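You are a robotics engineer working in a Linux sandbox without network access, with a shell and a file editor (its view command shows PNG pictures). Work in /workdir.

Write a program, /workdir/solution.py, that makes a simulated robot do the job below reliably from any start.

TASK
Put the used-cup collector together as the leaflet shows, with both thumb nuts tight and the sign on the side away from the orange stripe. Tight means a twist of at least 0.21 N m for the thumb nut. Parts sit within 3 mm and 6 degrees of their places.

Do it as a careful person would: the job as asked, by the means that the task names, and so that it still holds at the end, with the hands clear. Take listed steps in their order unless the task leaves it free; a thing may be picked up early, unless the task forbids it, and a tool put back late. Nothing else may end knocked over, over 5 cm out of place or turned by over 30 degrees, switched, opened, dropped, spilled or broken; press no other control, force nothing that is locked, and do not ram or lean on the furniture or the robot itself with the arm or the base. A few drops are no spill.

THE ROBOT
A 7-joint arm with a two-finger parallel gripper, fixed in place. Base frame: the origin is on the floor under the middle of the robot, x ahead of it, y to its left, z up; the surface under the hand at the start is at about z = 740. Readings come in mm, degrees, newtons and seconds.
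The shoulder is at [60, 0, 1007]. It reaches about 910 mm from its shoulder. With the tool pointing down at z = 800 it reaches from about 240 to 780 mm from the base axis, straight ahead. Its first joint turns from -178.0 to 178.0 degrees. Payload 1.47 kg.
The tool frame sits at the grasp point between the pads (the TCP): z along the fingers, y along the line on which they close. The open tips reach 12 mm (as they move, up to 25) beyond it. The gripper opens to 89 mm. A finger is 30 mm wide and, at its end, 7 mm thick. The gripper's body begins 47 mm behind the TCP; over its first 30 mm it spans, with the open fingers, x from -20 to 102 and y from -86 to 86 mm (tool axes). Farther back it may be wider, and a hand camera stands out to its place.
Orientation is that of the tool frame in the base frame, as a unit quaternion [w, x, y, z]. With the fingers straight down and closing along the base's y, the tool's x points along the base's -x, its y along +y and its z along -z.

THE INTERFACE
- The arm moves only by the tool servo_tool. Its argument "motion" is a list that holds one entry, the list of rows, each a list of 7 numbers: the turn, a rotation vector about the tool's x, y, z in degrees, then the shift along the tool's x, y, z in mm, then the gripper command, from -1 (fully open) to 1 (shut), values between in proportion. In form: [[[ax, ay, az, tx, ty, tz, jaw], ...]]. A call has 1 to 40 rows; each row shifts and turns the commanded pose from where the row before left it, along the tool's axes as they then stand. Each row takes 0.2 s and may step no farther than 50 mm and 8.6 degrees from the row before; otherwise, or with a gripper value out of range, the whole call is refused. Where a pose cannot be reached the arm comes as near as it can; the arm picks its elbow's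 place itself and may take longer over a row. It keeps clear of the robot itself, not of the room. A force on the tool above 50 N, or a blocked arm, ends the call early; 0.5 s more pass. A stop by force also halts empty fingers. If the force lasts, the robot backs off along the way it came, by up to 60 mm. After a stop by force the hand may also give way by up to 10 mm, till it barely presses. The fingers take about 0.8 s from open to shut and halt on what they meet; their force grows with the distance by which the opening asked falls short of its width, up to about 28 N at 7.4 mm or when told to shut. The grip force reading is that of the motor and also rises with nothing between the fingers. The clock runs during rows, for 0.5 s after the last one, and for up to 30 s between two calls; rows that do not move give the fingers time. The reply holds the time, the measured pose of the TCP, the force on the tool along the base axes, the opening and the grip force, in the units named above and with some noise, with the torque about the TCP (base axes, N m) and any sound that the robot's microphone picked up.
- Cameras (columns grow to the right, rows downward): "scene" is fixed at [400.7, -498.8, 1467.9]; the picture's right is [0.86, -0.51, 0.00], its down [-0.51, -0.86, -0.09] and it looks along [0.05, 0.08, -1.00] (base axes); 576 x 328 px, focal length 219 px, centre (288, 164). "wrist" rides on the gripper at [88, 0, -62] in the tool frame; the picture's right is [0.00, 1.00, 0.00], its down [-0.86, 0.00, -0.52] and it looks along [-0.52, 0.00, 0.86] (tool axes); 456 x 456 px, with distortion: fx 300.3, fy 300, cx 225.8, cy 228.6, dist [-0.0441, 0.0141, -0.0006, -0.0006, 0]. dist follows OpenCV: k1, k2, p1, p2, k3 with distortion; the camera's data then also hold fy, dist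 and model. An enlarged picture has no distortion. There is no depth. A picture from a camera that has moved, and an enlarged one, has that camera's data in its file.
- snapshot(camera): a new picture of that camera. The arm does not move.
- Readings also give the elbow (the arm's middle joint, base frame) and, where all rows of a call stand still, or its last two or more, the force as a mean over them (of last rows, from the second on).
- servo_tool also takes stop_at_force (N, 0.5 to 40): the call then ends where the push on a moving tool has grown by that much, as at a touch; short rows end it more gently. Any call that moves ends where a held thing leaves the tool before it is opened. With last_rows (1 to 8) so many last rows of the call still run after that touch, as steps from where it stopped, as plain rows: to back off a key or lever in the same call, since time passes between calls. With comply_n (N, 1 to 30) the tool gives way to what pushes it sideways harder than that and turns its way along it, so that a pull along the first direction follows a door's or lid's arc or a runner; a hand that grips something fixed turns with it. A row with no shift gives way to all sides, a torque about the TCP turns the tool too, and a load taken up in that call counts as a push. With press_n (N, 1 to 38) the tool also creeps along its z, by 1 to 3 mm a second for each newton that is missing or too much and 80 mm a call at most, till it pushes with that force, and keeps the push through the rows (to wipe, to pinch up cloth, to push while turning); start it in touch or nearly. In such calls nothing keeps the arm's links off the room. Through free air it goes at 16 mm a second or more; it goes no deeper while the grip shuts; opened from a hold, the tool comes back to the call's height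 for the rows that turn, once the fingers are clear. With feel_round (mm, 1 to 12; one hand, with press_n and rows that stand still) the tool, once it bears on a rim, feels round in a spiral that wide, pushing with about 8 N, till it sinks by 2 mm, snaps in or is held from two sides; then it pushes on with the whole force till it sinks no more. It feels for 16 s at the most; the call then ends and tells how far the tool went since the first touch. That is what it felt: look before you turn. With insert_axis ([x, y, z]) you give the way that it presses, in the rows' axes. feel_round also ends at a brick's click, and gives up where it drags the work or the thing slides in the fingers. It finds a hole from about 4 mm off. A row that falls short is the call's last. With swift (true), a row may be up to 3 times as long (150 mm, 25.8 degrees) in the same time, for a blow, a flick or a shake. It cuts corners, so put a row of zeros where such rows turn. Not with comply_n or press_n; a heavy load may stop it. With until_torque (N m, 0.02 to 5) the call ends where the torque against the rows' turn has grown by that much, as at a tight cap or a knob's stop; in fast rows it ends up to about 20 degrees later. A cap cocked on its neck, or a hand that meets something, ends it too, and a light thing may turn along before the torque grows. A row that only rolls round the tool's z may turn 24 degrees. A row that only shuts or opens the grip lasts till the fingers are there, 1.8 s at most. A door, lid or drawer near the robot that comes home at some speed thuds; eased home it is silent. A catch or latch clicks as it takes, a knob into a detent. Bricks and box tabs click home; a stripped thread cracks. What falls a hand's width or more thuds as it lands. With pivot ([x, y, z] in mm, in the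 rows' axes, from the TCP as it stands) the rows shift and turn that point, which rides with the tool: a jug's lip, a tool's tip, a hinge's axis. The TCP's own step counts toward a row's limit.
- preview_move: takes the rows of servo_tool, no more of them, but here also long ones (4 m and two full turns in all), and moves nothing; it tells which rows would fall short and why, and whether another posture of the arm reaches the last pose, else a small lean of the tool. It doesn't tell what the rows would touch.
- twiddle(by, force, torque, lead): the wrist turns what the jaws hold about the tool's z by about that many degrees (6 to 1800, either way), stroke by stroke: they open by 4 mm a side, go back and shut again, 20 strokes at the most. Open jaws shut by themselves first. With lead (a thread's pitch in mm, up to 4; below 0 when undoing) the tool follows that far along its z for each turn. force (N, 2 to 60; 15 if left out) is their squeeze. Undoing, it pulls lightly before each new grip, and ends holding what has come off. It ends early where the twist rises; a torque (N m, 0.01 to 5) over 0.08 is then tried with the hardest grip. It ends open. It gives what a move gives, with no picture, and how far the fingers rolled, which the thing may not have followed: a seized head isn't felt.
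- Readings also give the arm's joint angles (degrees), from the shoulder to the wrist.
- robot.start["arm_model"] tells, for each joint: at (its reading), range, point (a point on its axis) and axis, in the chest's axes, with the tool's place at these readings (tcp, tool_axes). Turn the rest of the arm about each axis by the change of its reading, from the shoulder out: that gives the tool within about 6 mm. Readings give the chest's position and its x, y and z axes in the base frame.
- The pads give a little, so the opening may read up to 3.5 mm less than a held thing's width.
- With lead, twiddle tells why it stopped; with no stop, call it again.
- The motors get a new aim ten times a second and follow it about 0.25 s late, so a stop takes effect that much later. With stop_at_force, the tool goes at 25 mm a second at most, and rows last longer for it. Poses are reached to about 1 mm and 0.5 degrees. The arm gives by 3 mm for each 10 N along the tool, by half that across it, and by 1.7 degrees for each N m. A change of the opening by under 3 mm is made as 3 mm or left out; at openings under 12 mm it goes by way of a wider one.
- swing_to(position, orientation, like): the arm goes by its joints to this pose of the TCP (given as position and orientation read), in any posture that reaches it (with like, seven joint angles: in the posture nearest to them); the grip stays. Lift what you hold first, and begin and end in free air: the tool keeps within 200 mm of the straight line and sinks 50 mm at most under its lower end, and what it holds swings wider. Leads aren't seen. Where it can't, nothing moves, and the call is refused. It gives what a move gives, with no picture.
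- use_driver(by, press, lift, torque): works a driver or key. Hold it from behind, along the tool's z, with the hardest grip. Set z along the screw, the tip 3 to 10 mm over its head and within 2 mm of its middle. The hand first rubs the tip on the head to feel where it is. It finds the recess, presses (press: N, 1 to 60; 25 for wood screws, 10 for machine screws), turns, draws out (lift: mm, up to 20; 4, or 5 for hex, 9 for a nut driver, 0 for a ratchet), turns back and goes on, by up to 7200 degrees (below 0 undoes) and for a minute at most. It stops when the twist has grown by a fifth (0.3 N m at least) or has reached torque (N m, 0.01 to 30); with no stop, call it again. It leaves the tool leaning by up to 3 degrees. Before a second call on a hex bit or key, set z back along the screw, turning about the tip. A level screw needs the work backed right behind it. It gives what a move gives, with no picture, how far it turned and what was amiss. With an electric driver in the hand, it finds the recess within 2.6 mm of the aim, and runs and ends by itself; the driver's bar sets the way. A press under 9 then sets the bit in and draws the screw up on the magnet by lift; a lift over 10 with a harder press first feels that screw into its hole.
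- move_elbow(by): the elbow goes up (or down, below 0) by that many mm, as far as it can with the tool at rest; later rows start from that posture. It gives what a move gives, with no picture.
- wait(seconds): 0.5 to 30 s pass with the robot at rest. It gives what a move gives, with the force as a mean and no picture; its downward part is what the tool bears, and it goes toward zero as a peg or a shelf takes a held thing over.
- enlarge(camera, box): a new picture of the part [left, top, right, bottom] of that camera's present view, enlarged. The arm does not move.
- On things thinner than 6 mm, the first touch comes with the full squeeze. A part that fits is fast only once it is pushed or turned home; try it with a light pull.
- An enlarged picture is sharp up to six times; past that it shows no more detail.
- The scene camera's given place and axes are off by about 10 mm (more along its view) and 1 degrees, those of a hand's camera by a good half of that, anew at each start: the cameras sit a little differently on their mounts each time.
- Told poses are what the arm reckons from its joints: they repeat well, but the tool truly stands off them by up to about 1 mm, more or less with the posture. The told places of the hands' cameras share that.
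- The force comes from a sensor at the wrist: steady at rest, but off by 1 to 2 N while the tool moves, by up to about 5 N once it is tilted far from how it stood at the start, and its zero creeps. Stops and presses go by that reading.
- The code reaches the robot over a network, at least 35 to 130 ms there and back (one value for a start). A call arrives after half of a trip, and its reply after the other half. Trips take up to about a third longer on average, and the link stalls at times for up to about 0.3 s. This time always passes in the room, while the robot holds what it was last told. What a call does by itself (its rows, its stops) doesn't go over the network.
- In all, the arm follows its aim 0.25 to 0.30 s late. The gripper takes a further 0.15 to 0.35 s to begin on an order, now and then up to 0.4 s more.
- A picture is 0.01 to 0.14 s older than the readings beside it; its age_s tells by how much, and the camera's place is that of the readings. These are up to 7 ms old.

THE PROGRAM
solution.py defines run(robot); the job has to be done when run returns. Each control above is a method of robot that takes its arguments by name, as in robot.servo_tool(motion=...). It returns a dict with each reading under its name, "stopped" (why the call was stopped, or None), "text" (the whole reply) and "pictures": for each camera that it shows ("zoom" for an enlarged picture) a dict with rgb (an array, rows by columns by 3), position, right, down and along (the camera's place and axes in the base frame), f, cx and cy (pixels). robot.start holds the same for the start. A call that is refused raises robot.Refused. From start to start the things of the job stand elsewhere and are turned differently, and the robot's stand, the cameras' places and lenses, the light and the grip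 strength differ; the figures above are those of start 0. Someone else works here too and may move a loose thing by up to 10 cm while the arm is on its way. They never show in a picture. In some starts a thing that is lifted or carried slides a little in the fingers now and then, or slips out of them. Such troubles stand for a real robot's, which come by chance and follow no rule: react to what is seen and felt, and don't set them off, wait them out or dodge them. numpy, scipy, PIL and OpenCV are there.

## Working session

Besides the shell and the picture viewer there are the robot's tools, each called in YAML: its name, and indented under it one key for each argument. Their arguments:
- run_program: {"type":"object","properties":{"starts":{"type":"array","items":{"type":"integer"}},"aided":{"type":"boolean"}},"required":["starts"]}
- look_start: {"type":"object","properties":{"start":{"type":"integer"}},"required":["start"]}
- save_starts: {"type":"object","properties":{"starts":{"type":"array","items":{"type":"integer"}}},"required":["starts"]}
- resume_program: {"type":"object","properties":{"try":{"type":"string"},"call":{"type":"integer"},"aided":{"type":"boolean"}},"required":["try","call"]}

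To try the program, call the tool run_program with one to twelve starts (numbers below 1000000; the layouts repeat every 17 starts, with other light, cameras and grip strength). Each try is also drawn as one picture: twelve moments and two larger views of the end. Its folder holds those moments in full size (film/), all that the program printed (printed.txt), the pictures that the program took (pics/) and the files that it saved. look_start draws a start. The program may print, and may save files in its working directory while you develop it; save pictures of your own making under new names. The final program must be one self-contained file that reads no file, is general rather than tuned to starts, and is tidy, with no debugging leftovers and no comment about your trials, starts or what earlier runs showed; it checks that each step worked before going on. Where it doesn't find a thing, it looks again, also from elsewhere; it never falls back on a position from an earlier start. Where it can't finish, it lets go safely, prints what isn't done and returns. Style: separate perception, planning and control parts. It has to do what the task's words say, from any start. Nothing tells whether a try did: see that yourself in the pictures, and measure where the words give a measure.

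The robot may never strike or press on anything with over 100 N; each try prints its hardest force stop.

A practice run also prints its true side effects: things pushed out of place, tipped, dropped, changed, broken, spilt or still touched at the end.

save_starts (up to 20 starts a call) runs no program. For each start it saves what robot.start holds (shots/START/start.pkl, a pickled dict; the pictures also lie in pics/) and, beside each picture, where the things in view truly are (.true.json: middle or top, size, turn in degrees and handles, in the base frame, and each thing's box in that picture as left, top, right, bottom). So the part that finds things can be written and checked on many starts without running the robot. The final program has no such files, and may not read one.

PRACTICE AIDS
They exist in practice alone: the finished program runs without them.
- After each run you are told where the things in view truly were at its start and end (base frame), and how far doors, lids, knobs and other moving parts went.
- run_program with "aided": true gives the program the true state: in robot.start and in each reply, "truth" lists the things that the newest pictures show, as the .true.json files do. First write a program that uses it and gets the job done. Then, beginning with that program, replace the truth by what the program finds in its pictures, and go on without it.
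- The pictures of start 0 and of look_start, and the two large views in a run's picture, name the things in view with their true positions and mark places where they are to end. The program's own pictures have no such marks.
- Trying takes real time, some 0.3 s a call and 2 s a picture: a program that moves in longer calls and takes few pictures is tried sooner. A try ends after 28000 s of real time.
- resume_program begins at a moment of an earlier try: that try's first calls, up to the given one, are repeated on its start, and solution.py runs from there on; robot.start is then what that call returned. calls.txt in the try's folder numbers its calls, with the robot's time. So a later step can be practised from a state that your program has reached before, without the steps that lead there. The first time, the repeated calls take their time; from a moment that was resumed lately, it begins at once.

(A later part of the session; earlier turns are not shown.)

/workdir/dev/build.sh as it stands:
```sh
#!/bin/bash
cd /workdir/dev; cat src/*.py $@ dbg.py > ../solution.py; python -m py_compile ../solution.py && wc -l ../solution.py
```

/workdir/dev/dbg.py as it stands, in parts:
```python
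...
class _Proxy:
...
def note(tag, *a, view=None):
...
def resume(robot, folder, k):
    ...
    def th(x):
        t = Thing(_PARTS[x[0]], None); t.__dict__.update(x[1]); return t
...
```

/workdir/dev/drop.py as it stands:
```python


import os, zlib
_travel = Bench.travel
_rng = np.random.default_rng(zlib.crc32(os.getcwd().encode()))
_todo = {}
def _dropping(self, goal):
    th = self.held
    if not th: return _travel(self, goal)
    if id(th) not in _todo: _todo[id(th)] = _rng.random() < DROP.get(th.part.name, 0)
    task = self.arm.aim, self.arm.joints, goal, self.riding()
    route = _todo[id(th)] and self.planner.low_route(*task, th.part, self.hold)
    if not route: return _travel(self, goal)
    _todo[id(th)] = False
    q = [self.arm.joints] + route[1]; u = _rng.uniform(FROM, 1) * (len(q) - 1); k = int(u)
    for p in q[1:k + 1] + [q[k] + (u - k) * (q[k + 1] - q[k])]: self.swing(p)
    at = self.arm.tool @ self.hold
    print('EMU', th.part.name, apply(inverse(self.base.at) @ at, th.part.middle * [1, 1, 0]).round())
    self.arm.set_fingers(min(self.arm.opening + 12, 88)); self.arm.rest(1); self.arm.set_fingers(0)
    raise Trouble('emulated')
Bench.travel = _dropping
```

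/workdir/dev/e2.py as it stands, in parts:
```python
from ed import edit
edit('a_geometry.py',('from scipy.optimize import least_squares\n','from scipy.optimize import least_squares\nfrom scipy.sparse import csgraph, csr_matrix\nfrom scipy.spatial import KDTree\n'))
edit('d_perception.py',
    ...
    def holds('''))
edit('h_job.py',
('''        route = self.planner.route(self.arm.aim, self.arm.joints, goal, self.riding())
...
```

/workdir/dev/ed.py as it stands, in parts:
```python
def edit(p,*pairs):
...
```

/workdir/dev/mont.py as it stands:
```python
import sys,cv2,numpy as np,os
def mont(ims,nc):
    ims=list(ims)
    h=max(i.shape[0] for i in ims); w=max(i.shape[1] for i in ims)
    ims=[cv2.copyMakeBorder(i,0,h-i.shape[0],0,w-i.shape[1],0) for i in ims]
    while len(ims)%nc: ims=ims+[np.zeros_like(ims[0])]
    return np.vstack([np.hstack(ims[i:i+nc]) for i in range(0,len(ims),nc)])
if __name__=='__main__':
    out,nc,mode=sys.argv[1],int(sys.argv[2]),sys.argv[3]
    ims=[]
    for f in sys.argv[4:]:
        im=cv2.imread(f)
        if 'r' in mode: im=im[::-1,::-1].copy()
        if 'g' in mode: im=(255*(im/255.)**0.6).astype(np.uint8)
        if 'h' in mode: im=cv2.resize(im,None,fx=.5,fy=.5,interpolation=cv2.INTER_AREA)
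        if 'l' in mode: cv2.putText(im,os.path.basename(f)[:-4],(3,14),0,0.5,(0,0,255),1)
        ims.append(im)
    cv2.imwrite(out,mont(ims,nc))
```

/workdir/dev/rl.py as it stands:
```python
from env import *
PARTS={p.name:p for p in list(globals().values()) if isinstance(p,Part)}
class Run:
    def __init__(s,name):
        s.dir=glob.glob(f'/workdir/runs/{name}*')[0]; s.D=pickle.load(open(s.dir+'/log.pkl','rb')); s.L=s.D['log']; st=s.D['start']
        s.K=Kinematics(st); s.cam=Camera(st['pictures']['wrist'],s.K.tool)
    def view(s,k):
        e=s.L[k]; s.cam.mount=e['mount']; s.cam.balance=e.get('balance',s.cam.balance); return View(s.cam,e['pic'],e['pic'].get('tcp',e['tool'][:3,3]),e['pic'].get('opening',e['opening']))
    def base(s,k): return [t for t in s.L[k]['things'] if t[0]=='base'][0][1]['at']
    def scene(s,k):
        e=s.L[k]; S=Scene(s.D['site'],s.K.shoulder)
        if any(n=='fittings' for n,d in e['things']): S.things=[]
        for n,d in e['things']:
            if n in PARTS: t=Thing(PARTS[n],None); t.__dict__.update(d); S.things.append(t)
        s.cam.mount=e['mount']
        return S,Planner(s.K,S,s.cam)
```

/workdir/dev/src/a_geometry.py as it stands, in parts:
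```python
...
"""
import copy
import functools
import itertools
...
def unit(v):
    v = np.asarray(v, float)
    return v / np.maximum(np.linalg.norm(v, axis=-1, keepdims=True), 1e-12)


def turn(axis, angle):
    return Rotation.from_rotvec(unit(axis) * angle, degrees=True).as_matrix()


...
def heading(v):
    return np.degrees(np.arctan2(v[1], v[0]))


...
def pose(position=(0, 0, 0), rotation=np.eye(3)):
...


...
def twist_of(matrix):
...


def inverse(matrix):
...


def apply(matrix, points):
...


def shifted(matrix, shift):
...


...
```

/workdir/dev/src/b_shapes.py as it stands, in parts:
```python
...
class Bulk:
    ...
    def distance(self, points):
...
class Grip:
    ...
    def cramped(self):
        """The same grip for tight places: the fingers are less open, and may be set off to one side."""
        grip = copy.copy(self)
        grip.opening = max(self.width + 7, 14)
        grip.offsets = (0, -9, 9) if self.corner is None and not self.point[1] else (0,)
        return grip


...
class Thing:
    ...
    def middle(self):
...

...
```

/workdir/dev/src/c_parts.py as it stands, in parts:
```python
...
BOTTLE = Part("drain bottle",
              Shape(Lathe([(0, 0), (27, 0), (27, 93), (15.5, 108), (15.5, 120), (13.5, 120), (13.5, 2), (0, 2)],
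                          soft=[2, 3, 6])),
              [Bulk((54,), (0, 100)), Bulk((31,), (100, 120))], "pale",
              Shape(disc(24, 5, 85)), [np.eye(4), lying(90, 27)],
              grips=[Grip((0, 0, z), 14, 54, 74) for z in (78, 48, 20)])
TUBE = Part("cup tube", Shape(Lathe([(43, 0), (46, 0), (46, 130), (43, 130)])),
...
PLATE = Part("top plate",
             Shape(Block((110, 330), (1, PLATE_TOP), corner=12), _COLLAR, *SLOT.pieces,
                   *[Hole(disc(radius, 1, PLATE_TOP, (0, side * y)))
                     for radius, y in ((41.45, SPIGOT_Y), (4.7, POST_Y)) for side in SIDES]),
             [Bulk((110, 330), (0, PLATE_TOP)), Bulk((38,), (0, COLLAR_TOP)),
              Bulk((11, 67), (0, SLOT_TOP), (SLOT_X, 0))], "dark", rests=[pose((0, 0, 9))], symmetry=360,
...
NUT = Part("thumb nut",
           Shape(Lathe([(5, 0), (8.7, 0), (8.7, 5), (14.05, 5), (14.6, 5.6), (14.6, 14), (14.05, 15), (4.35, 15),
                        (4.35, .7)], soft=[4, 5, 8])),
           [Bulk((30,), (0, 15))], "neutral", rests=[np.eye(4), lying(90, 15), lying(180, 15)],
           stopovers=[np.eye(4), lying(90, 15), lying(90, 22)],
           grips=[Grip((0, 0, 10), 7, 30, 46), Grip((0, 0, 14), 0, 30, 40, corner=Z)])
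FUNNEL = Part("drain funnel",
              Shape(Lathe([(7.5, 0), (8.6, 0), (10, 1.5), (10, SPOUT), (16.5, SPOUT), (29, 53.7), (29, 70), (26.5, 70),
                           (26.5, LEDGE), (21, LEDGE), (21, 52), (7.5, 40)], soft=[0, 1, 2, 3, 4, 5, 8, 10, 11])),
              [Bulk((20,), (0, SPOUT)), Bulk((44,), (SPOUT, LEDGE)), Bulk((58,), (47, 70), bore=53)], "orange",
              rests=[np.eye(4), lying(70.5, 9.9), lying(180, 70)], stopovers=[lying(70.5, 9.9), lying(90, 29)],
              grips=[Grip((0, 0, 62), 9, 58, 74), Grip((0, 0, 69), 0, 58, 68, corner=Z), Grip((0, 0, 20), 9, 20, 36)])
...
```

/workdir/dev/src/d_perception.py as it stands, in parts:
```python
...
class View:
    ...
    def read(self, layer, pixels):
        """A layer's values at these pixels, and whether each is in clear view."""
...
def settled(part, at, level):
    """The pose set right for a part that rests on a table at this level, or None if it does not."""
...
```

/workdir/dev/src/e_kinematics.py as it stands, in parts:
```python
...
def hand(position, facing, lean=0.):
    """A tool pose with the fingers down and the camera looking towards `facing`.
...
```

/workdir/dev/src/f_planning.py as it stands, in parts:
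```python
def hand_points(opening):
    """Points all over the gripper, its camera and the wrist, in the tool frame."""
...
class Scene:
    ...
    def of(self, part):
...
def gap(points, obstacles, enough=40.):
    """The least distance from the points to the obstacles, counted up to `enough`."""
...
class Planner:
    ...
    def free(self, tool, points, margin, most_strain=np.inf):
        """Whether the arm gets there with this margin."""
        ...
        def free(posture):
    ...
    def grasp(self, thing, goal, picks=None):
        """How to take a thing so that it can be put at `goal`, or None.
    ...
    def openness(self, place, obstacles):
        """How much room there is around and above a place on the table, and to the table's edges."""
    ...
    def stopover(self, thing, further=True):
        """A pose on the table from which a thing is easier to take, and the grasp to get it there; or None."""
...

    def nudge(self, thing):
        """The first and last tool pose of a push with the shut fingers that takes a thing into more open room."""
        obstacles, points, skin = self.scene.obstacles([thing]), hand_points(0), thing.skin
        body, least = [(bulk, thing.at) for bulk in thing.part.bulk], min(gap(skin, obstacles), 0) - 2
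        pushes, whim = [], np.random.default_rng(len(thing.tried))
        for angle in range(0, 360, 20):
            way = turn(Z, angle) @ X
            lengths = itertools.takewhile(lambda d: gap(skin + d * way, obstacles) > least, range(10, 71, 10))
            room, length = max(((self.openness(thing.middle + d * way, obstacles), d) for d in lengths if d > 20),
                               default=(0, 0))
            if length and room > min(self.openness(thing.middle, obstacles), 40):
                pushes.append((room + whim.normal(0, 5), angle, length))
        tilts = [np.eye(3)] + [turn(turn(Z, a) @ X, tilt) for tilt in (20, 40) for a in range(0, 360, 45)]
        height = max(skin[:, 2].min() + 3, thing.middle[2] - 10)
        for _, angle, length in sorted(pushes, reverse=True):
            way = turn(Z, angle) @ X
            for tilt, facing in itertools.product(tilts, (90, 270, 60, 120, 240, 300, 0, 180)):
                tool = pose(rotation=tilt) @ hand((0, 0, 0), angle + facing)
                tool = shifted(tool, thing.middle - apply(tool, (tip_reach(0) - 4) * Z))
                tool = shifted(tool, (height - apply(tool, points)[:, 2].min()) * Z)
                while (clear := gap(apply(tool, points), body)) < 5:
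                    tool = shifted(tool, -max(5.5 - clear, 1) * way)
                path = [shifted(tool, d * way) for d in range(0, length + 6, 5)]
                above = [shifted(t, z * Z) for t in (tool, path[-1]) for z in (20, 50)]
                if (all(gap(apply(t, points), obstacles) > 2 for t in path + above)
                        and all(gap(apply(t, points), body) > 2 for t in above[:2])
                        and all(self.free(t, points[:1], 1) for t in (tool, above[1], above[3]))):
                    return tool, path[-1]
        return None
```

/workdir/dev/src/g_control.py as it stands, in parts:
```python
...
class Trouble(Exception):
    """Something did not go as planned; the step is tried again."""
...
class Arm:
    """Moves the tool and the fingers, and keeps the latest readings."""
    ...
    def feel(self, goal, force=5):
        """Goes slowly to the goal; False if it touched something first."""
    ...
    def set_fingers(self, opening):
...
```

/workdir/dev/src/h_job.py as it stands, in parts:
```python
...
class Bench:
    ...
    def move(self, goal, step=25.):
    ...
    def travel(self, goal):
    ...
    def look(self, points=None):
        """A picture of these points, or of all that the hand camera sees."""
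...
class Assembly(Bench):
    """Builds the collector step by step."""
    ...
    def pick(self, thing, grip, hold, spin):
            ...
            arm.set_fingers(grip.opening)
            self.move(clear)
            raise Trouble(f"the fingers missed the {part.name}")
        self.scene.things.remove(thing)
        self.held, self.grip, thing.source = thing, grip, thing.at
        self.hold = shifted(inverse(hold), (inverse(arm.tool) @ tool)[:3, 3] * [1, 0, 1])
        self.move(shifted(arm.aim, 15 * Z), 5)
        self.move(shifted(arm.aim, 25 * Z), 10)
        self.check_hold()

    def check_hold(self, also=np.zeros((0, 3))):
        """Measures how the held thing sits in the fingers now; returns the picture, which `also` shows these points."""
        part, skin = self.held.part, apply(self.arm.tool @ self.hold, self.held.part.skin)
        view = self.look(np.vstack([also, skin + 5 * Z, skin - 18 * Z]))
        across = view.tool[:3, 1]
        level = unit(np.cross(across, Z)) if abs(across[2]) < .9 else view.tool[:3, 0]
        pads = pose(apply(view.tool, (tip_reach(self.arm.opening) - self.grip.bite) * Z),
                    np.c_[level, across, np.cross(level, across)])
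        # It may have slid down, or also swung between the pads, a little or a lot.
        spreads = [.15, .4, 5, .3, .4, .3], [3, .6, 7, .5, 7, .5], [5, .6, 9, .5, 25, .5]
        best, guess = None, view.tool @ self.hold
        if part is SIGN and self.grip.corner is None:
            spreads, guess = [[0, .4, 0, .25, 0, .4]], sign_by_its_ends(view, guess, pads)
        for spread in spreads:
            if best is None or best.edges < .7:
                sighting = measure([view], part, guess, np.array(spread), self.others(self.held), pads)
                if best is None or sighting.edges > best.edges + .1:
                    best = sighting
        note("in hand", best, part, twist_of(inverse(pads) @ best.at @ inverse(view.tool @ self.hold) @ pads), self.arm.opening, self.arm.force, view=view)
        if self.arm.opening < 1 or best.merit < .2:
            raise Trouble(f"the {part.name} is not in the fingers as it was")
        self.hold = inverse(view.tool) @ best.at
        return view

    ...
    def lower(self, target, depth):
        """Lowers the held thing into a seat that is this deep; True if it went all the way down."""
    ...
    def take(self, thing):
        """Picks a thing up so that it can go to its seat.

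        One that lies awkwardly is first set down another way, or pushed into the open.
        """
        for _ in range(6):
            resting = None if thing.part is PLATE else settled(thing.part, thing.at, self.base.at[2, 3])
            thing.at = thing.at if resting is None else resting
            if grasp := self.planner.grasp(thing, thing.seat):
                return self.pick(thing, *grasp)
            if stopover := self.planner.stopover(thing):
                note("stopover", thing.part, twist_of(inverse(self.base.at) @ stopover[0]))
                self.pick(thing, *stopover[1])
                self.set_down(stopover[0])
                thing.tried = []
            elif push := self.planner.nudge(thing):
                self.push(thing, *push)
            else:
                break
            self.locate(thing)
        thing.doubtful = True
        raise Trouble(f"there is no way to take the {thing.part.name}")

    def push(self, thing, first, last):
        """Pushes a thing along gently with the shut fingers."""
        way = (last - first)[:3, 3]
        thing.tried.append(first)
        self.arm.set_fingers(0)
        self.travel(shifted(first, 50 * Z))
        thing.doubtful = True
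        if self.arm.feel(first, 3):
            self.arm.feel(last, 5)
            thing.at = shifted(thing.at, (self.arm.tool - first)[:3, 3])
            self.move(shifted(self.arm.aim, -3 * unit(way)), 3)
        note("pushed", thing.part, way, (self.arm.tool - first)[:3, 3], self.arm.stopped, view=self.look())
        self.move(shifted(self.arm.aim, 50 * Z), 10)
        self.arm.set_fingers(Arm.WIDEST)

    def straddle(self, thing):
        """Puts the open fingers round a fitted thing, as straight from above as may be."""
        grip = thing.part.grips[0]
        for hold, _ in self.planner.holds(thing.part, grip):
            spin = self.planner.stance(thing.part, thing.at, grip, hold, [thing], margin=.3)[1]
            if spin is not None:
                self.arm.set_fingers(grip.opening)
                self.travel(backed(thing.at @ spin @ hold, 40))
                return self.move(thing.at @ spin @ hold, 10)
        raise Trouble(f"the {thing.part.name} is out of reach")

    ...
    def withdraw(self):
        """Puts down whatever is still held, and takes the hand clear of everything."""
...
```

```bash
cd /workdir/dev; cat t14.py; cat env.py; sed -n 125,150p src/b_shapes.py
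```

```text
from t7 import *
rng=np.random.default_rng(int(sys.argv[2]))
def solve(P,S,th,depth=0):
    g=P.grasp(th,th.seat)
    if g:
        tool=th.at@g[2]@g[1]; sp=P.stance(th.part,th.seat,g[0],g[1],[th])[1]
        return 'g%d:%d>%d'%(th.part.grips.index(g[0]),angle_between(tool[:3,2],-Z),angle_between((th.seat@sp@g[1])[:3,2],-Z))
    if depth>2: return 'FAIL'
    s=P.stopover(th)
    if s is None: return 'NONE'+('(nopick)' if not any(P.picks(th,g) for g in th.part.grips) else '')
    rest=min(th.part.rests,key=lambda r:abs(r[2,2]-s[0][2,2]-.01*(th.part is FUNNEL)))
    th.at=pose([*s[0][:2,3],740],turn(Z,heading(s[0][:3,2])))@rest
    return 'so,'+solve(P,S,th,depth+1)
for n in map(int,sys.argv[2:]):
    S,K,cam=scene_of(n); P=Planner(K,S,cam); out=[]
    for th,seat in jobs_of(S):
        p=th.part; th.seat=seat; src=th.at
        for ri,rest in enumerate(p.rests):
            if ri==0 or p.name[-4:] not in sys.argv[1].split(','): continue
            res=[]
            for k in range(4 if p is SIGN else 2):
                for _ in range(100):
                    a=rng.uniform(0,360) if p is not SIGN else heading(S.site[:3,0])+180*(k%2)+rng.normal(0,20)
                    at=pose([*src[:2,3],740],turn(Z,a))@pose((rng.uniform(5,35),0,0))@rest
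                    if p is SIGN and k>1: at=at@end_for_end(SIGN)
                    th.at=at
                    if gap(th.skin,S.obstacles([th]))>1: break
                t0=time.time(); res.append(solve(P,S,th)+('(%.0fs)'%(time.time()-t0) if time.time()-t0>40 else ''))
            out.append('%s%d: %s'%(p.name[-4:],ri,' '.join(res)))
        th.at=seat; th.loose=False
    print(n,' | '.join(out),flush=True)
import pickle,glob,time,json,sys
for f in sorted(glob.glob('/workdir/dev/src/*.py')): exec(compile(open(f).read(),f,'exec'))
from mont import mont
np.set_printoptions(suppress=True,precision=2,linewidth=200)
def overlay(view,items,sc=1):
    im=(255*(np.clip(view.rgb[...,::-1],0,255)/255.)**.7).astype(np.uint8).copy(); im[view.free==0]=im[view.free==0]//2+np.array([0,0,60],np.uint8)
    for k,(part,at) in enumerate(items):
        P,n=view.outline(part.shape,at)
        for p in view.project(apply(at,P)): cv2.circle(im,tuple(np.round(p*16).astype(int).tolist()),12,[(0,255,0),(255,0,255),(0,255,255)][k%3],-1,cv2.LINE_AA,4)
    return cv2.resize(im,None,fx=sc,fy=sc,interpolation=cv2.INTER_AREA)


class Bulk:
    """An upright box (length, width) or cylinder (diameter,) that a thing fills."""

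    def __init__(self, size, heights, at=(0, 0), bore=0):
        self.round, self.bore = len(size) == 1, bore
        self.half = np.array([size[0], size[-1], heights[1] - heights[0]]) / 2
        self.middle = np.r_[at, np.mean(heights)]

    def distance(self, points):
        out = np.abs(points - self.middle)
        if self.round:
            radius = np.hypot(out[..., 0], out[..., 1])
            across = np.maximum(radius - self.half[0], self.bore / 2 - radius if self.bore else -np.inf)
            out = np.stack([across, out[..., 2] - self.half[2]], -1)
        else:
            out = out - self.half
        return np.linalg.norm(np.maximum(out, 0), axis=-1) + np.minimum(out.max(-1), 0)

    def skin(self, spacing):
        """Points on its surface."""
        x, y, z = (np.linspace(-h, h, int(2 * h / spacing) + 2) for h in self.half)
        if self.round:
            a = np.linspace(0, 2 * np.pi, max(16, 4 * int(1.6 * self.half[0] / spacing)), endpoint=False)
            points = [(self.half[0] * np.cos(b), self.half[0] * np.sin(b), h) for b in a for h in z]
```

```bash
cd /workdir/dev; cat > t30.py <<'E'
from rl import *
R=Run('037_start128')
for k,e in enumerate(R.L):
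    if e['tag']!='pushed': continue
    S,P=R.scene(k); tool=e['tool']; pts=hand_points(0); W=apply(tool,pts); out=[]
    for t in S.things:
        for b in t.part.bulk:
            d=b.distance(apply(inverse(t.at),W)); i=d.argmin()
            if d[i]<16: out.append('%s %.1f %s'%(t.part.name,d[i],pts[i].round()))
    print(k,apply(inverse(R.base(k)),tool[:3,3]).round(),(inverse(R.base(k))@tool)[:3,:3].T.round(1).tolist(),out)
    if k>190: break
E
python t30.py; grep pushed ../runs/037_start128/notes.txt | cut -c1-110 | head -12
```

```text
118 [ -61. -137.   56.] [[-0.7, -0.4, -0.6], [-0.6, 0.8, 0.1], [0.5, 0.5, -0.8]] ['base 13.4 [15. -7. 24.]', 'cup tube 8.5 [-15.   7.  24.]', 'top plate 11.7 [-38. -21. -77.]', 'drain funnel 9.1 [-5.  7. 24.]']
126 [ -60. -137.   57.] [[-0.7, -0.4, -0.6], [-0.6, 0.8, 0.1], [0.5, 0.5, -0.8]] ['base 13.7 [15. -7. 24.]', 'cup tube 8.0 [-15.   7.  24.]', 'top plate 11.1 [-38. -11. -77.]', 'drain funnel 9.5 [-5.  7. 24.]']
134 [ -61. -136.   55.] [[-0.7, -0.4, -0.6], [-0.6, 0.8, 0.1], [0.5, 0.5, -0.8]] ['base 12.5 [15. -7. 24.]', 'cup tube 8.1 [-15.   5.  24.]', 'top plate 11.8 [-38. -21. -77.]', 'drain funnel 8.2 [-5.  7. 24.]']
142 [ -74. -139.   64.] [[-0.9, -0.2, -0.3], [-0.3, 0.9, 0.2], [0.2, 0.2, -0.9]] ['top plate 0.8 [-38. -11. -77.]', 'drain funnel 13.7 [-15.   7.  24.]']
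150 [ -60. -137.   56.] [[-0.7, -0.4, -0.6], [-0.6, 0.8, 0.1], [0.5, 0.5, -0.8]] ['base 13.5 [15. -7. 24.]', 'cup tube 7.8 [-15.   7.  24.]', 'top plate 11.7 [-38. -11. -77.]', 'drain funnel 9.6 [ 5.  7. 24.]']
158 [ -60. -137.   57.] [[-0.7, -0.4, -0.6], [-0.6, 0.8, 0.1], [0.5, 0.5, -0.8]] ['base 13.6 [15. -7. 24.]', 'cup tube 8.2 [-15.   7.  24.]', 'top plate 11.5 [-38. -21. -77.]', 'drain funnel 9.6 [-5.  7. 24.]']
175 [ -60. -138.   57.] [[-0.7, -0.4, -0.6], [-0.6, 0.8, 0.1], [0.5, 0.5, -0.8]] ['base 14.0 [15. -7. 24.]', 'cup tube 8.0 [-15.   7.  24.]', 'top plate 10.8 [-38. -11. -77.]', 'drain funnel 9.8 [ 5.  7. 24.]']
183 [ -60. -137.   57.] [[-0.7, -0.4, -0.6], [-0.6, 0.8, 0.1], [0.5, 0.5, -0.8]] ['base 13.7 [15. -7. 24.]', 'cup tube 7.9 [-15.   7.  24.]', 'top plate 11.3 [-38. -11. -77.]', 'drain funnel 9.5 [ 5.  7. 24.]']
191 [ -61. -136.   56.] [[-0.7, -0.4, -0.6], [-0.6, 0.8, 0.1], [0.5, 0.5, -0.8]] ['base 12.8 [15. -7. 24.]', 'cup tube 7.6 [-15.   5.  24.]', 'top plate 11.7 [-38. -21. -77.]', 'drain funnel 8.3 [-5.  7. 24.]']
118/487 pushed: drain funnel [13.02 73.86  0.  ] [-0.69  0.55 11.16] stopped in row 12: the force on the tool
126/524 pushed: drain funnel [13.02 73.86  0.  ] [-0.42  0.15 11.56] stopped in row 12: the force on the tool
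134/561 pushed: drain funnel [13.02 73.86  0.  ] [-0.66  0.13 10.16] stopped in row 12: the force on the tool
142/598 pushed: drain funnel [37.5  64.95  0.  ] [-0.05 -0.63 23.51] stopped in row 9: the force on the tool 
150/635 pushed: drain funnel [13.02 73.86  0.  ] [-0.17 -0.26 11.16] stopped in row 12: the force on the tool
158/672 pushed: drain funnel [13.02 73.86  0.  ] [-0.53  0.03 11.36] stopped in row 12: the force on the tool
175/742 pushed: drain funnel [13.02 73.86  0.  ] [-0.35 -0.27 11.66] stopped in row 12: the force on the tool
183/779 pushed: drain funnel [13.02 73.86  0.  ] [-0.13 -0.1  11.46] stopped in row 12: the force on the tool
191/816 pushed: drain funnel [13.02 73.86  0.  ] [-0.04 -0.01 10.26] stopped in row 13: the force on the tool
199/853 pushed: drain funnel [13.02 73.86  0.  ] [-0.33  0.1  11.36] stopped in row 12: the force on the tool
207/890 pushed: drain funnel [13.02 73.86  0.  ] [-0.4   0.03 11.06] stopped in row 12: the force on the tool
215/927 pushed: drain funnel [13.02 73.86  0.  ] [-0.18  0.59 10.46] stopped in row 12: the force on the tool
```

```bash
cd /workdir/dev; cat > t30.py <<'E'
from rl import *
R=Run('037_start128')
for k in (118,142):
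    e=R.L[k]; S,P=R.scene(k); tool=e['tool']; pl=S.of(PLATE)[0]
    b=inverse(R.base(k))@pl.at; print(twist_of(b))
    for z in 0,6:
        print(k,z,apply(inverse(tool)@pl.at,[(-55,y,z) for y in range(-165,-60,15)]).round().tolist())
E
python t30.py; ls ../runs/037_start128/film | head -20
```

```text
[  0.53  -0.16 144.34  -0.2    0.01   0.15]
118 0 [[-49.0, -17.0, -78.0], [-55.0, -5.0, -71.0], [-61.0, 7.0, -64.0], [-67.0, 19.0, -57.0], [-73.0, 31.0, -51.0], [-79.0, 43.0, -44.0], [-85.0, 55.0, -37.0]]
118 6 [[-52.0, -16.0, -82.0], [-59.0, -4.0, -76.0], [-65.0, 8.0, -69.0], [-71.0, 20.0, -62.0], [-77.0, 32.0, -55.0], [-83.0, 44.0, -48.0], [-89.0, 56.0, -42.0]]
[  0.53  -0.16 144.34  -0.2    0.01   0.15]
142 0 [[-37.0, -17.0, -77.0], [-40.0, -3.0, -74.0], [-43.0, 11.0, -70.0], [-47.0, 25.0, -67.0], [-50.0, 40.0, -63.0], [-53.0, 54.0, -59.0], [-56.0, 68.0, -56.0]]
142 6 [[-39.0, -16.0, -83.0], [-42.0, -2.0, -79.0], [-45.0, 12.0, -76.0], [-48.0, 26.0, -72.0], [-52.0, 41.0, -69.0], [-55.0, 55.0, -65.0], [-58.0, 69.0, -61.0]]
00_0s.png
01_104s.png
02_167s.png
03_389s.png
04_851s.png
05_1366s.png
06_1767s.png
07_2415s.png
08_3351s.png
09_4373s.png
10_4852s.png
11_5463s.png
```

```bash
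cd /workdir/dev; cp -r src src_bak6; cat > e1.py <<'E'
from ed import edit
edit('b_shapes.py',
('''        """The same grip for tight places: the fingers are less open, and may be set off to one side."""
        grip = copy.copy(self)
        grip.opening = max(self.width + 7, 14)
''','''        """The same grip for tight places: the fingers open less, go less deep, and may be set off to one side."""
        grip = copy.copy(self)
        grip.opening, grip.bite = max(self.width + 7, 14), min(self.bite, 5)
'''))
edit('c_parts.py',('for z in (78, 48, 20)])','for z in (78, 48, 20, 88, 6)])'))
s=open('src/f_planning.py').read()
s=s[:s.index('    def nudge(self, thing):')]+'''    def ways_into_the_open(self, thing):
        """The shifts by which a thing can slide towards more open room, the best first."""
        obstacles, skin, ways = self.scene.obstacles([thing]), thing.skin, []
        least, whim = min(gap(skin, obstacles), 0) - 2, np.random.default_rng(len(thing.tried))
        for angle in range(0, 360, 15):
            way = self.scene.site[:3, :3] @ turn(Z, angle) @ X
            lengths = itertools.takewhile(lambda d: gap(skin + d * way, obstacles) > least, range(10, 241, 10))
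            room, length = max(((self.openness(thing.middle + d * way, obstacles) - .1 * d, d) for d in lengths if d > 20),
                               default=(0, 0))
            if length and room > min(self.openness(thing.middle, obstacles), 40):
                ways.append((room + whim.normal(0, 5), min(length, 70) * way))
        return [way for _, way in sorted(ways, key=lambda option: -option[0])]

    @staticmethod
    def touch(thing, rotation, side):
        """The tool pose, turned like this, in which the shut fingers stand just off a thing on this side, or on top."""
        points, body = hand_points(0) @ rotation.T, [(bulk, thing.at) for bulk in thing.part.bulk]
        lowest = points[points[:, 2] < points[:, 2].min() + 1].mean(0)
        height = max(thing.skin[:, 2].min() + 3, thing.middle[2] - 10)
        place, off = np.r_[thing.middle[:2], height] - lowest, 1 if side[2] else 5
        while (clear := gap(place + points, body)) < off:
            place = place + max(off + .5 - clear, 1) * side
        return pose(place, rotation)

    def nudge(self, thing):
        """A stroke of the shut fingers that takes a thing into more open room, or None.

        That is the first tool pose, the shift, and whether they drag the thing from above for want of room behind it.
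        """
        obstacles, body = self.scene.obstacles([thing]), [(bulk, thing.at) for bulk in thing.part.bulk]
        points, ways = hand_points(0), self.ways_into_the_open(thing)
        tilts = [np.eye(3)] + [turn(turn(Z, a) @ X, tilt) for tilt in (20, 40) for a in range(0, 360, 45)]
        kinds = (False,) if thing.upright and thing.part.size > 80 else (False, True)
        for margin, way, dragging in itertools.product((7, 2), ways, kinds):
            for tilt, facing in itertools.product(tilts, (90, 270, 60, 120, 240, 300, 0, 180)):
                rotation = tilt @ hand((0, 0, 0), heading(way) + facing)[:3, :3]
                tool = self.touch(thing, rotation, Z if dragging else -unit(way))
                path = [shifted(tool, share * way) for share in np.linspace(0, 1, 12)]
                above = [shifted(end, z * Z) for end in (tool, path[-1]) for z in range(10, 51, 10)]
                if (not any(np.allclose(tool, old, atol=[.3, .3, .3, 8]) for old in thing.tried)
                        and all(gap(apply(t, points), obstacles, margin) >= margin for t in path + above)
                        and all(gap(apply(t, points), body) > 2 for t in above[:5])
                        and all(self.free(t, points[:1], 1) for t in (tool, above[4], above[-1]))):
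                    return tool, way, dragging
        return None

'''
open('src/f_planning.py','w').write(s)
edit('h_job.py',
('''        if self.arm.opening < 1 or best.merit < .2:
            raise Trouble(f"the {part.name} is not in the fingers as it was")
        self.hold = inverse(view.tool) @ best.at
''','''        if self.arm.opening < 1 or best.merit < .2 < best.in_view:
            raise Trouble(f"the {part.name} is not in the fingers as it was")
        if best.merit >= .2:
            self.hold = inverse(view.tool) @ best.at
'''),
('''        self.check_hold()
        self.lower(at, depth)
''','''        with contextlib.suppress(Trouble):  # however it is held, it can be lowered by feel
            self.check_hold()
        self.lower(at, depth)
'''),
('''            elif push := self.planner.nudge(thing):
                self.push(thing, *push)
''','''            elif stroke := self.planner.nudge(thing):
                self.nudge(thing, *stroke)
'''),
(('    def push(self, thing, first, last):','    def straddle(self, thing):'),'''    def nudge(self, thing, first, way, dragging):
        """Pushes or drags a thing along gently with the shut fingers."""
        thing.tried.append(first)
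        self.arm.set_fingers(0)
        self.travel(shifted(first, 50 * Z))
        thing.doubtful = True
        touches = not self.arm.feel(shifted(first, -9 * dragging * Z), 3)
        if touches == dragging:
            self.move(shifted(self.arm.aim, -1.2 * dragging * Z))
            begun = self.arm.tool
            self.arm.feel(shifted(self.arm.aim, way), 9 if dragging else 5)
            note("stroke", self.arm.force, self.arm.stopped)
            thing.at = shifted(thing.at, (self.arm.tool - begun)[:3, 3] * [1, 1, 0])
            self.move(shifted(self.arm.aim, 3 * (Z if dragging else -unit(way))), 3)
        note("pushed", thing.part, dragging, way, (self.arm.tool - first)[:3, 3], self.arm.stopped, view=self.look())
        self.move(shifted(self.arm.aim, 50 * Z), 10)
        self.arm.set_fingers(Arm.WIDEST)

'''))
edit('a_geometry.py',('import copy\n','import contextlib\nimport copy\n'))
E
python e1.py; cat ed.py; sed -n '/def nudge/,/def straddle/p' src/h_job.py | tail -5
cat > t31.py <<'E'
from rl import *
for name,k,part in (('037_start128',118,FUNNEL),('037_start129',19,BOTTLE),('037_start129',35,BOTTLE),('037_start130',86,NUT)):
    R=Run(name); S,P=R.scene(k); th=[t for t in S.of(part) if t.loose]; th=min(th,key=lambda t:np.linalg.norm((t.at-R.L[k-3]['items'][0][1])[:3,3]))
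    th.at=R.L[k-3]['items'][0][1]; r=settled(part,th.at,R.base(k)[2,3]); th.at=th.at if r is None else r; th.tried=[]
    B=inverse(R.base(k)); t0=time.time()
    g=P.grasp(th,th.seat); t1=time.time(); so=None if g else P.stopover(th); t2=time.time(); n=P.nudge(th); t3=time.time()
    print(name,k,apply(B,th.middle).round(),'grasp',g and part.grips.index(g[0]),'so',so and part.grips.index(so[1][0]),'nudge',n and (apply(B,n[0][:3,3]).round(),(B@n[0])[:3,2].round(1),B[:3,:3]@n[1],n[2]),np.diff([t0,t1,t2,t3]).round(),flush=True)
E
python t31.py
```

```text
def edit(p,*pairs):
    p='/workdir/dev/src/'+p if not p.startswith('/') else p
    s=open(p).read()
    for a,b in pairs:
        if isinstance(a,tuple):
            i=s.index(a[0]); j=s.index(a[1],i) if a[1] else len(s); s=s[:i]+b+s[j:]
        else:
            assert a in s,(p,a); s=s.replace(a,b)
    open(p,'w').write(s)
        note("pushed", thing.part, dragging, way, (self.arm.tool - first)[:3, 3], self.arm.stopped, view=self.look())
        self.move(shifted(self.arm.aim, 50 * Z), 10)
        self.arm.set_fingers(Arm.WIDEST)

    def straddle(self, thing):
037_start128 118 [-84. -80.  22.] grasp None so 5 nudge (array([-91., -73.,  79.]), array([ 0.5, -0.5, -0.8]), array([-49.75,  49.24,  -0.07]), True) [5. 8. 4.]
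037_start129 19 [-82. -18.  27.] grasp 8 so None nudge (array([-82., -96.,  41.]), array([-0., -0., -1.]), array([-0.09, 70.  , -0.04]), False) [7. 0. 0.]
037_start129 35 [-85. -16.  27.] grasp 8 so None nudge (array([-85., -93.,  41.]), array([-0., -0., -1.]), array([-0.09, 70.  , -0.04]), False) [7. 0. 0.]
037_start130 86 [  56. -193.    7.] grasp None so None nudge None [ 2.  6. 34.]
```

```bash
cd /workdir/dev; cat > t32.py <<'E'
from rl import *
name,k,part='037_start130',86,NUT
R=Run(name); S,P=R.scene(k); th=[t for t in S.of(part) if t.loose]; th=min(th,key=lambda t:np.linalg.norm((t.at-R.L[k-3]['items'][0][1])[:3,3]))
B=inverse(R.base(k))
print([(t.part.name,apply(B,t.middle).round()) for t in S.things])
ways=P.ways_into_the_open(th); print([(B[:3,:3]@w).round() for w in ways])
pts=hand_points(0); res=[]
for tilt in (0,10,20,30,40,50,60):
  for a in range(0,360,15):
    for f in range(0,360,15):
        rot=S.site[:3,:3]@turn(turn(Z,a)@X,tilt)@hand((0,0,0),f)[:3,:3]; tool=P.touch(th,rot,Z); W=apply(tool,pts)
        g=min((gap(W,[(b,t.at) for b in t.part.bulk]),t.part.name) for t in S.things if t is not th)
        res.append((round(g[0],1),g[1],tilt,a,f,tool))
res.sort(key=lambda r:-r[0])
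for r in res[:25]: print(r[:5],P.free(r[5],pts[:1],1),[round(gap(apply(shifted(r[5],z*Z),pts),S.obstacles([th])),1) for z in (20,50)])
E
python t32.py
```

```text
[('fittings', array([ 58., -72.,  49.])), ('leaflet', array([189.,  -0., 231.])), ('base', array([ 0.,  0., 84.])), ('drain funnel', array([ -30., -315.,   34.])), ('sign', array([ -95., -336.,   54.])), ('strainer', array([  95., -349.,   12.])), ('thumb nut', array([-137., -334.,    7.])), ('drain bottle', array([ 0.,  0., 74.])), ('cup tube', array([ -0., -82.,  79.])), ('cup tube', array([-0., 82., 79.])), ('top plate', array([  0.,  -0., 156.])), ('thumb nut', array([  56., -193.,    7.]))]
[array([-60., -35.,   0.]), array([-42., -43.,   0.]), array([-68., -18.,   0.]), array([  0., -70.,  -0.]), array([-18., -68.,  -0.]), array([-70.,  -0.,   0.]), array([-30., -52.,   0.]), array([ 18., -68.,  -0.])]
(np.float64(8.2), 'base', 40, 315, 120) True [np.float64(11.6), np.float64(11.6)]
(np.float64(7.9), 'fittings', 40, 330, 135) True [np.float64(12.1), np.float64(13.2)]
(np.float64(6.2), 'fittings', 40, 345, 150) True [np.float64(11.0), np.float64(15.3)]
(np.float64(6.2), 'fittings', 40, 345, 330) True [np.float64(4.2), np.float64(7.0)]
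(np.float64(5.6), 'top plate', 40, 300, 105) True [np.float64(4.6), np.float64(10.7)]
(np.float64(5.3), 'fittings', 60, 285, 180) True [np.float64(0.7), np.float64(-2.5)]
(np.float64(4.8), 'fittings', 60, 285, 165) True [np.float64(4.8), np.float64(-0.2)]
(np.float64(4.6), 'fittings', 40, 300, 120) True [np.float64(4.6), np.float64(4.6)]
(np.float64(4.6), 'fittings', 40, 315, 105) True [np.float64(8.7), np.float64(10.0)]
(np.float64(4.0), 'fittings', 30, 330, 135) True [np.float64(6.4), np.float64(6.8)]
(np.float64(3.8), 'fittings', 50, 330, 225) True [np.float64(3.8), np.float64(3.8)]
(np.float64(3.7), 'fittings', 20, 15, 0) True [np.float64(5.4), np.float64(2.0)]
(np.float64(3.5), 'fittings', 60, 285, 150) True [np.float64(3.5), np.float64(-1.3)]
(np.float64(3.3), 'fittings', 40, 315, 135) True [np.float64(3.3), np.float64(3.3)]
(np.float64(3.3), 'fittings', 40, 315, 315) True [np.float64(-1.2), np.float64(-2.6)]
(np.float64(3.3), 'fittings', 40, 345, 345) True [np.float64(4.2), np.float64(4.2)]
(np.float64(3.1), 'fittings', 40, 330, 150) True [np.float64(3.1), np.float64(3.1)]
(np.float64(3.1), 'fittings', 40, 330, 330) True [np.float64(3.1), np.float64(0.2)]
(np.float64(3.1), 'fittings', 40, 345, 165) True [np.float64(4.2), np.float64(4.2)]
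(np.float64(3.0), 'fittings', 30, 15, 0) True [np.float64(5.1), np.float64(14.3)]
(np.float64(2.6), 'fittings', 30, 0, 345) True [np.float64(10.4), np.float64(12.1)]
(np.float64(2.5), 'fittings', 40, 0, 345) True [np.float64(10.5), np.float64(16.3)]
(np.float64(2.3), 'fittings', 30, 300, 90) True [np.float64(3.2), np.float64(-0.3)]
(np.float64(2.2), 'fittings', 30, 315, 135) True [np.float64(2.3), np.float64(2.3)]
(np.float64(2.2), 'fittings', 30, 330, 150) True [np.float64(2.4), np.float64(2.4)]
```

```bash
cd /workdir/dev; cat > e1.py <<'E'
from ed import edit
edit('f_planning.py',
(('    def ways_into_the_open(self, thing):','    @staticmethod\n    def touch'),'''    def ways_into_the_open(self, thing):
        """The directions in which a thing can slide towards more open room: (that room, direction, how far)."""
        obstacles, skin, ways = self.scene.obstacles([thing]), thing.skin, []
        least = min(gap(skin, obstacles), 0) - 2
        for angle in range(0, 360, 15):
            way = self.scene.site[:3, :3] @ turn(Z, angle) @ X
            lengths = itertools.takewhile(lambda d: gap(skin + d * way, obstacles) > least, range(10, 241, 10))
            room, length = max(((self.openness(thing.middle + d * way, obstacles) - .1 * d, d) for d in lengths if d > 20),
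                               default=(0, 0))
            if length and room > min(self.openness(thing.middle, obstacles), 40):
                ways.append((room, way, length))
        return ways

'''),
(('    def nudge(self, thing):',None),'''    def nudge(self, thing):
        """A stroke of the shut fingers that takes a thing into more open room, or None.

        That is the first tool pose, the shift, and whether they drag the thing from above for want of room behind it.
        """
        def room(tool, bodies):
            return gap(apply(tool, points), bodies, 8)

        obstacles, body = self.scene.obstacles([thing]), [(bulk, thing.at) for bulk in thing.part.bulk]
        points, ways, strokes = hand_points(0), self.ways_into_the_open(thing), []
        random, tall = np.random.default_rng(len(thing.tried)), thing.upright and thing.part.size > 80
        for _ in range(3000 if ways else 0):
            openness, way, length = ways[random.integers(len(ways))]
            bearing, tilt, facing, chance = random.uniform(0, [360, 55, 360, 1])
            dragging = chance < .5 and not tall
            tool = self.touch(thing, turn(turn(Z, bearing) @ X, tilt) @ hand(0 * Z, facing)[:3, :3], Z if dragging else -way)
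            rooms = (room(shifted(tool, d * way), obstacles) for d in range(0, min(length, 70) + 1, 10))
            rooms = list(itertools.takewhile(lambda least: least > 2, rooms))
            if len(rooms) > 2:
                merit = .3 * openness + 3 * (min(rooms) + len(rooms)) - .2 * tilt + 12 * abs(tool[:3, 1] @ way) * (not dragging)
                strokes.append((merit, tool, 10 * (len(rooms) - 1) * way, dragging))
        for _, tool, shift, dragging in sorted(strokes, key=lambda stroke: -stroke[0]):
            down, up = ([shifted(tool, end + z * Z) for z in range(10, 51, 10)] for end in (0, shift))
            if (all(room(t, obstacles) > 2 for t in down + up) and all(room(t, body) > 2 for t in down)
                    and all(self.free(t, points[:1], 1) for t in (tool, down[-1], up[-1]))):
                return tool, shift, dragging
        return None

'''))
E
python e1.py; python t31.py
```

```text
037_start128 118 [-84. -80.  22.] grasp None so 5 nudge (array([-78., -83.,  80.]), array([ 0.4,  0.2, -0.9]), array([-49.75,  49.24,  -0.07]), True) [ 6.  8. 41.]
037_start129 19 [-82. -18.  27.] grasp 8 so None nudge (array([-82., -96.,  41.]), array([-0.,  0., -1.]), array([-0.09, 70.  , -0.04]), np.False_) [ 8.  0. 50.]
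037_start129 35 [-85. -16.  27.] grasp 8 so None nudge (array([-85., -94.,  41.]), array([-0.,  0., -1.]), array([-0.09, 70.  , -0.04]), np.False_) [ 7.  0. 50.]
037_start130 86 [  56. -193.    7.] grasp None so None nudge (array([  43., -196.,   41.]), array([ 0.3,  0.5, -0.8]), array([-30.  ,  -0.14,   0.04]), True) [ 2.  6. 23.]
```

```bash
cd /workdir/dev; sed -i 's/range(3000 if ways/range(2000 if ways/' src/f_planning.py; cat > cont.py <<'E'

def cont(robot, folder, k, upto=99):
    job = resume(robot, folder, k)
    steps, done = job.steps(), 2
    try:
        while done < min(len(steps), upto):
            try: steps[done][1](); done += 1
            except Setback as s: print('Setback', s); done = 2
        print('ok')
    except Trouble as t: print('STOP', t)
    job.withdraw()
E
cat cont.py > x.py; echo "def experiment(robot): cont(robot, '037_start130', 86, 6)" >> x.py; ./build.sh x.py
```

```text
2127 ../solution.py
```

resume_program:
  try: "037_start130"
  call: 328

```text
start 130: the program ran to its end; ended at 1298 s after 209 calls; force stops 0; side effects: none; picture: runs/038_start130/film.png
truly, at the start (base frame, mm): drain bottle middle [212.0, -519.0, 800.0], turned -139.0 degrees; top plate middle [243.0, -244.0, 761.0], turned -132.0 degrees; cup tube middle [437.0, -82.0, 805.0], turned 145.0 degrees; cup tube middle [645.0, -130.0, 805.0], turned 137.0 degrees; drain funnel middle [116.0, -561.0, 775.0], turned -32.0 degrees; strainer middle [181.0, -674.0, 752.0], turned -154.0 degrees; cup sign middle [57.0, -531.0, 795.0], turned -135.0 degrees; thumb nut middle [162.0, -481.0, 747.0], turned 57.0 degrees; thumb nut middle [28.0, -500.0, 747.0], turned -95.0 degrees; green tea pack middle [-106.0, -615.0, 749.0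], turned -131.0 degrees; cup collector base middle [361.0, -361.0, 824.0], turned -135.0 degrees; cup collector leaflet middle [490.0, -491.0, 973.0], turned -135.0 degrees
truly, at the end (base frame, mm): drain bottle middle [360.0, -361.0, 814.0], turned -180.0 degrees; top plate middle [360.0, -361.0, 895.0], turned -135.0 degrees; cup tube middle [302.0, -418.0, 819.0], turned 40.0 degrees; cup tube middle [418.0, -302.0, 819.0], turned -118.0 degrees; drain funnel middle [116.0, -561.0, 775.0], turned -32.0 degrees; strainer middle [181.0, -674.0, 752.0], turned -154.0 degrees; cup sign middle [57.0, -531.0, 795.0], turned -135.0 degrees; thumb nut middle [257.0, -465.0, 897.0], turned 84.0 degrees; thumb nut middle [464.0, -256.0, 897.0], turned 172.0 degrees; cup collector leaflet middle [490.0, -491.0, 973.0], turned -135.0 degrees; cup collector base middle [360.0, -361.0, 824.0], turned -135.0 degrees
truly, parts that move: brown tea-break box left inner wall turns from 90 (shut) to 0 (open) degrees: 0 at the start, 0 to 0 on the way, 0 at the end; brown tea-break box left outer wall turns from 90 (shut) to 0 (open) degrees: -0 at the start, -0 to -0 on the way, -0 at the end; brown tea-break box left back ear turns from 90 (shut) to 0 (open) degrees: 0 at the start, 0 to 0 on the way, 0 at the end; brown tea-break box left lid wing turns from 90 (shut) to 0 (open) degrees: 0 at the start, 0 to 0 on the way, 0 at the end
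ok
real 779 s, cpu 116 s
```

```bash
cd /workdir/dev; grep -v "still there\|collector" ../runs/038_start130/notes.txt | head -24 | cut -c1-170; cat cont.py > x.py; echo "def experiment(robot): cont(robot, '037_start129', 35, 3)" >> x.py; ./build.sh x.py
```

```text
1/348 search: thumb nut m0.76 e0.76 v0.93 at[  53.6 -196.2    2.5] tilt14.7 m0.32 e0.39 v0.91 at[ 102.4 -339.7    5.6] tilt26.3 m0.21 e0.21 v1.00 at[  14.3 -155.2  166.3]
5/360 examined: thumb nut m0.75 e0.75 v1.00 at[  55.4 -193.4    0.2] tilt0.2
8/366 stroke: [ 0.2 -1.2  2.2] None
9/369 pushed: thumb nut True [-21.29  21.14   0.  ] [-22.57  21.13  -1.07] None
10/388 search: thumb nut m0.79 e0.79 v1.00 at[  23.9 -193.2   -0.5] tilt4.5 m0.20 e0.20 v0.93 at[   0.3 -146.5  151.3] tilt5.9 m0.09 e0.09 v1.00 at[   0.5 -147.1  163.6] 
14/400 examined: thumb nut m0.79 e0.79 v1.00 at[  24.4 -193.5   -0.1] tilt1.1
17/406 before grasp: thumb nut m0.61 e0.61 v1.00 at[  24.2 -193.6   -0. ] tilt0.7 [  15.5     0.     25.22   -0.   -110.     -0.  ]
18/409 grip: 30.00 [-0.8 -1.1 -1.3]
19/413 in hand: thumb nut m0.70 e0.70 v0.75 at[  24.1 -194.    39.1] tilt0.6 [-0.18 -0.04 -0.5   0.4   0.09 -0.  ] 30.00 [-0.8 -1.2 -1.9]
20/418 in hand: thumb nut m0.79 e0.79 v0.75 at[  -0.3 -146.8  184.8] tilt0.1 [ 0.   -0.06  0.01  0.21  0.05 -0.  ] 30.00 [-0.2 -0.8 -1.5]
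21/418 carrier: base m0.00 e0.09 v0.02 at[-0.1  0.1 -0. ] tilt0.0 [-0.08  0.06 -0.    0.    0.   -0.01]
22/418 whole: base m0.45 e0.72 v0.19 at[-0.2 -1.3 -0.1] tilt0.1
23/420 lowered: [  0.23   0.17  -0.31   0.13   0.07 -90.3 ] stopped in row 8: the force on the tool  [-0.2 -1.2 -0.7] [ 0.19 -0.13  0.02]
24/424 fitted: thumb nut m0.71 e0.71 v1.00 at[  -0.4 -147.9  158.1] tilt0.9 [-0.38 -0.89  0.62 -0.23  0.91 -0.  ]
25/424 done: thumb nut
27/432 locate: thumb nut m0.87 e0.87 v1.00 at[-136.9 -333.6   -0.5] tilt0.5
28/437 before grasp: thumb nut m0.66 e0.66 v1.00 at[-135.6 -333.5    0.3] tilt0.2 [ -3.09   0.    27.5    0.   170.     0.  ]
29/440 grip: 29.60 [-0.1  0.3  0.6]
30/444 in hand: thumb nut m0.80 e0.80 v0.68 at[-136.1 -333.3   40.2] tilt0.2 [-0.03 -0.01 -0.09  0.03  0.24  0.  ] 29.60 [0.3 0.  0. ]
31/454 in hand: thumb nut m0.72 e0.72 v0.68 at[  0.  146.9 185.3] tilt0.2 [-0.08  0.02  0.05  0.02 -0.05 -0.  ] 29.60 [0.4 0.3 0.5]
32/454 carrier: base m0.09 e0.89 v0.04 at[ 0.2 -0.7  0.1] tilt0.0 [ 0.23 -0.68  0.08  0.03  0.01 -0.02]
33/454 whole: base m0.49 e0.70 v0.21 at[-0.6 -0.3 -0.5] tilt0.1
34/456 lowered: [  0.15  -0.53   0.15  -0.28   0.12 -74.99] stopped in row 8: the force on the tool  [0.7 0.  0.8] [-0.01  0.1  -0.03]
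35/460 fitted: thumb nut m0.64 e0.64 v1.00 at[ -0.2 147.5 158.4] tilt0.9 [-0.19  0.53  0.9   0.27  0.86  0.  ]
2127 ../solution.py
```

resume_program:
  try: "037_start129"
  call: 190

```text
start 129: the program ran to its end; ended at 613 s after 62 calls; force stops 0; side effects: none; picture: runs/039_start129/film.png
truly, at the start (base frame, mm): drain bottle middle [253.0, -534.0, 800.0], turned -41.0 degrees; top plate middle [315.0, -244.0, 761.0], turned -135.0 degrees; cup tube middle [637.0, -29.0, 805.0], turned 29.0 degrees; cup tube middle [711.0, -210.0, 805.0], turned 84.0 degrees; drain funnel middle [376.0, -721.0, 775.0], turned 153.0 degrees; strainer middle [209.0, -455.0, 752.0], turned -147.0 degrees; cup sign middle [128.0, -531.0, 795.0], turned -135.0 degrees; thumb nut middle [128.0, -436.0, 747.0], turned -124.0 degrees; thumb nut middle [61.0, -496.0, 747.0], turned 128.0 degrees; green tea pack middle [-35.0, -615.0, 749.0], turned -131.0 degrees; brown tea-break box left inner wall middle [-208.0, -621.0, 741.0], turned to 0.0 degrees (shut 90.0, open 0.0); brown tea-break box left wall top middle [-232.0, -645.0, 741.0], turned to 0.0 degrees (shut 90.0, open 0.0)
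truly, at the end (base frame, mm): drain bottle middle [432.0, -360.0, 814.0], turned 138.0 degrees; top plate middle [314.0, -244.0, 761.0], turned -135.0 degrees; cup tube middle [637.0, -29.0, 805.0], turned 29.0 degrees; cup tube middle [711.0, -210.0, 805.0], turned 84.0 degrees; drain funnel middle [376.0, -721.0, 775.0], turned 153.0 degrees; strainer middle [209.0, -455.0, 752.0], turned -147.0 degrees; cup sign middle [128.0, -531.0, 795.0], turned -135.0 degrees; thumb nut middle [128.0, -436.0, 747.0], turned -124.0 degrees; thumb nut middle [61.0, -496.0, 747.0], turned 128.0 degrees; cup collector leaflet middle [561.0, -491.0, 973.0], turned -135.0 degrees; cup collector base middle [431.0, -361.0, 824.0], turned -135.0 degrees
truly, parts that move: brown tea-break box left inner wall turns from 90 (shut) to 0 (open) degrees: 0 at the start, 0 to 0 on the way, 0 at the end; brown tea-break box left wall top turns from 90 (shut) to 0 (open) degrees: 0 at the start, 0 to 0 on the way, 0 at the end
ok
real 147 s, cpu 72 s
```

```bash
cd /workdir/dev; cat drop.py > x.py; cat >> x.py <<'E'
FROM = .3
DROP = {'top plate': 1}
def experiment(robot):
    job = Assembly(robot); job.TRIES = 3
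    try:
        for name, step in job.steps()[:5]: step()
        print('ok')
    except (Trouble, Setback) as t: print('STOP', t)
E
./build.sh x.py
```

```text
2144 ../solution.py
```

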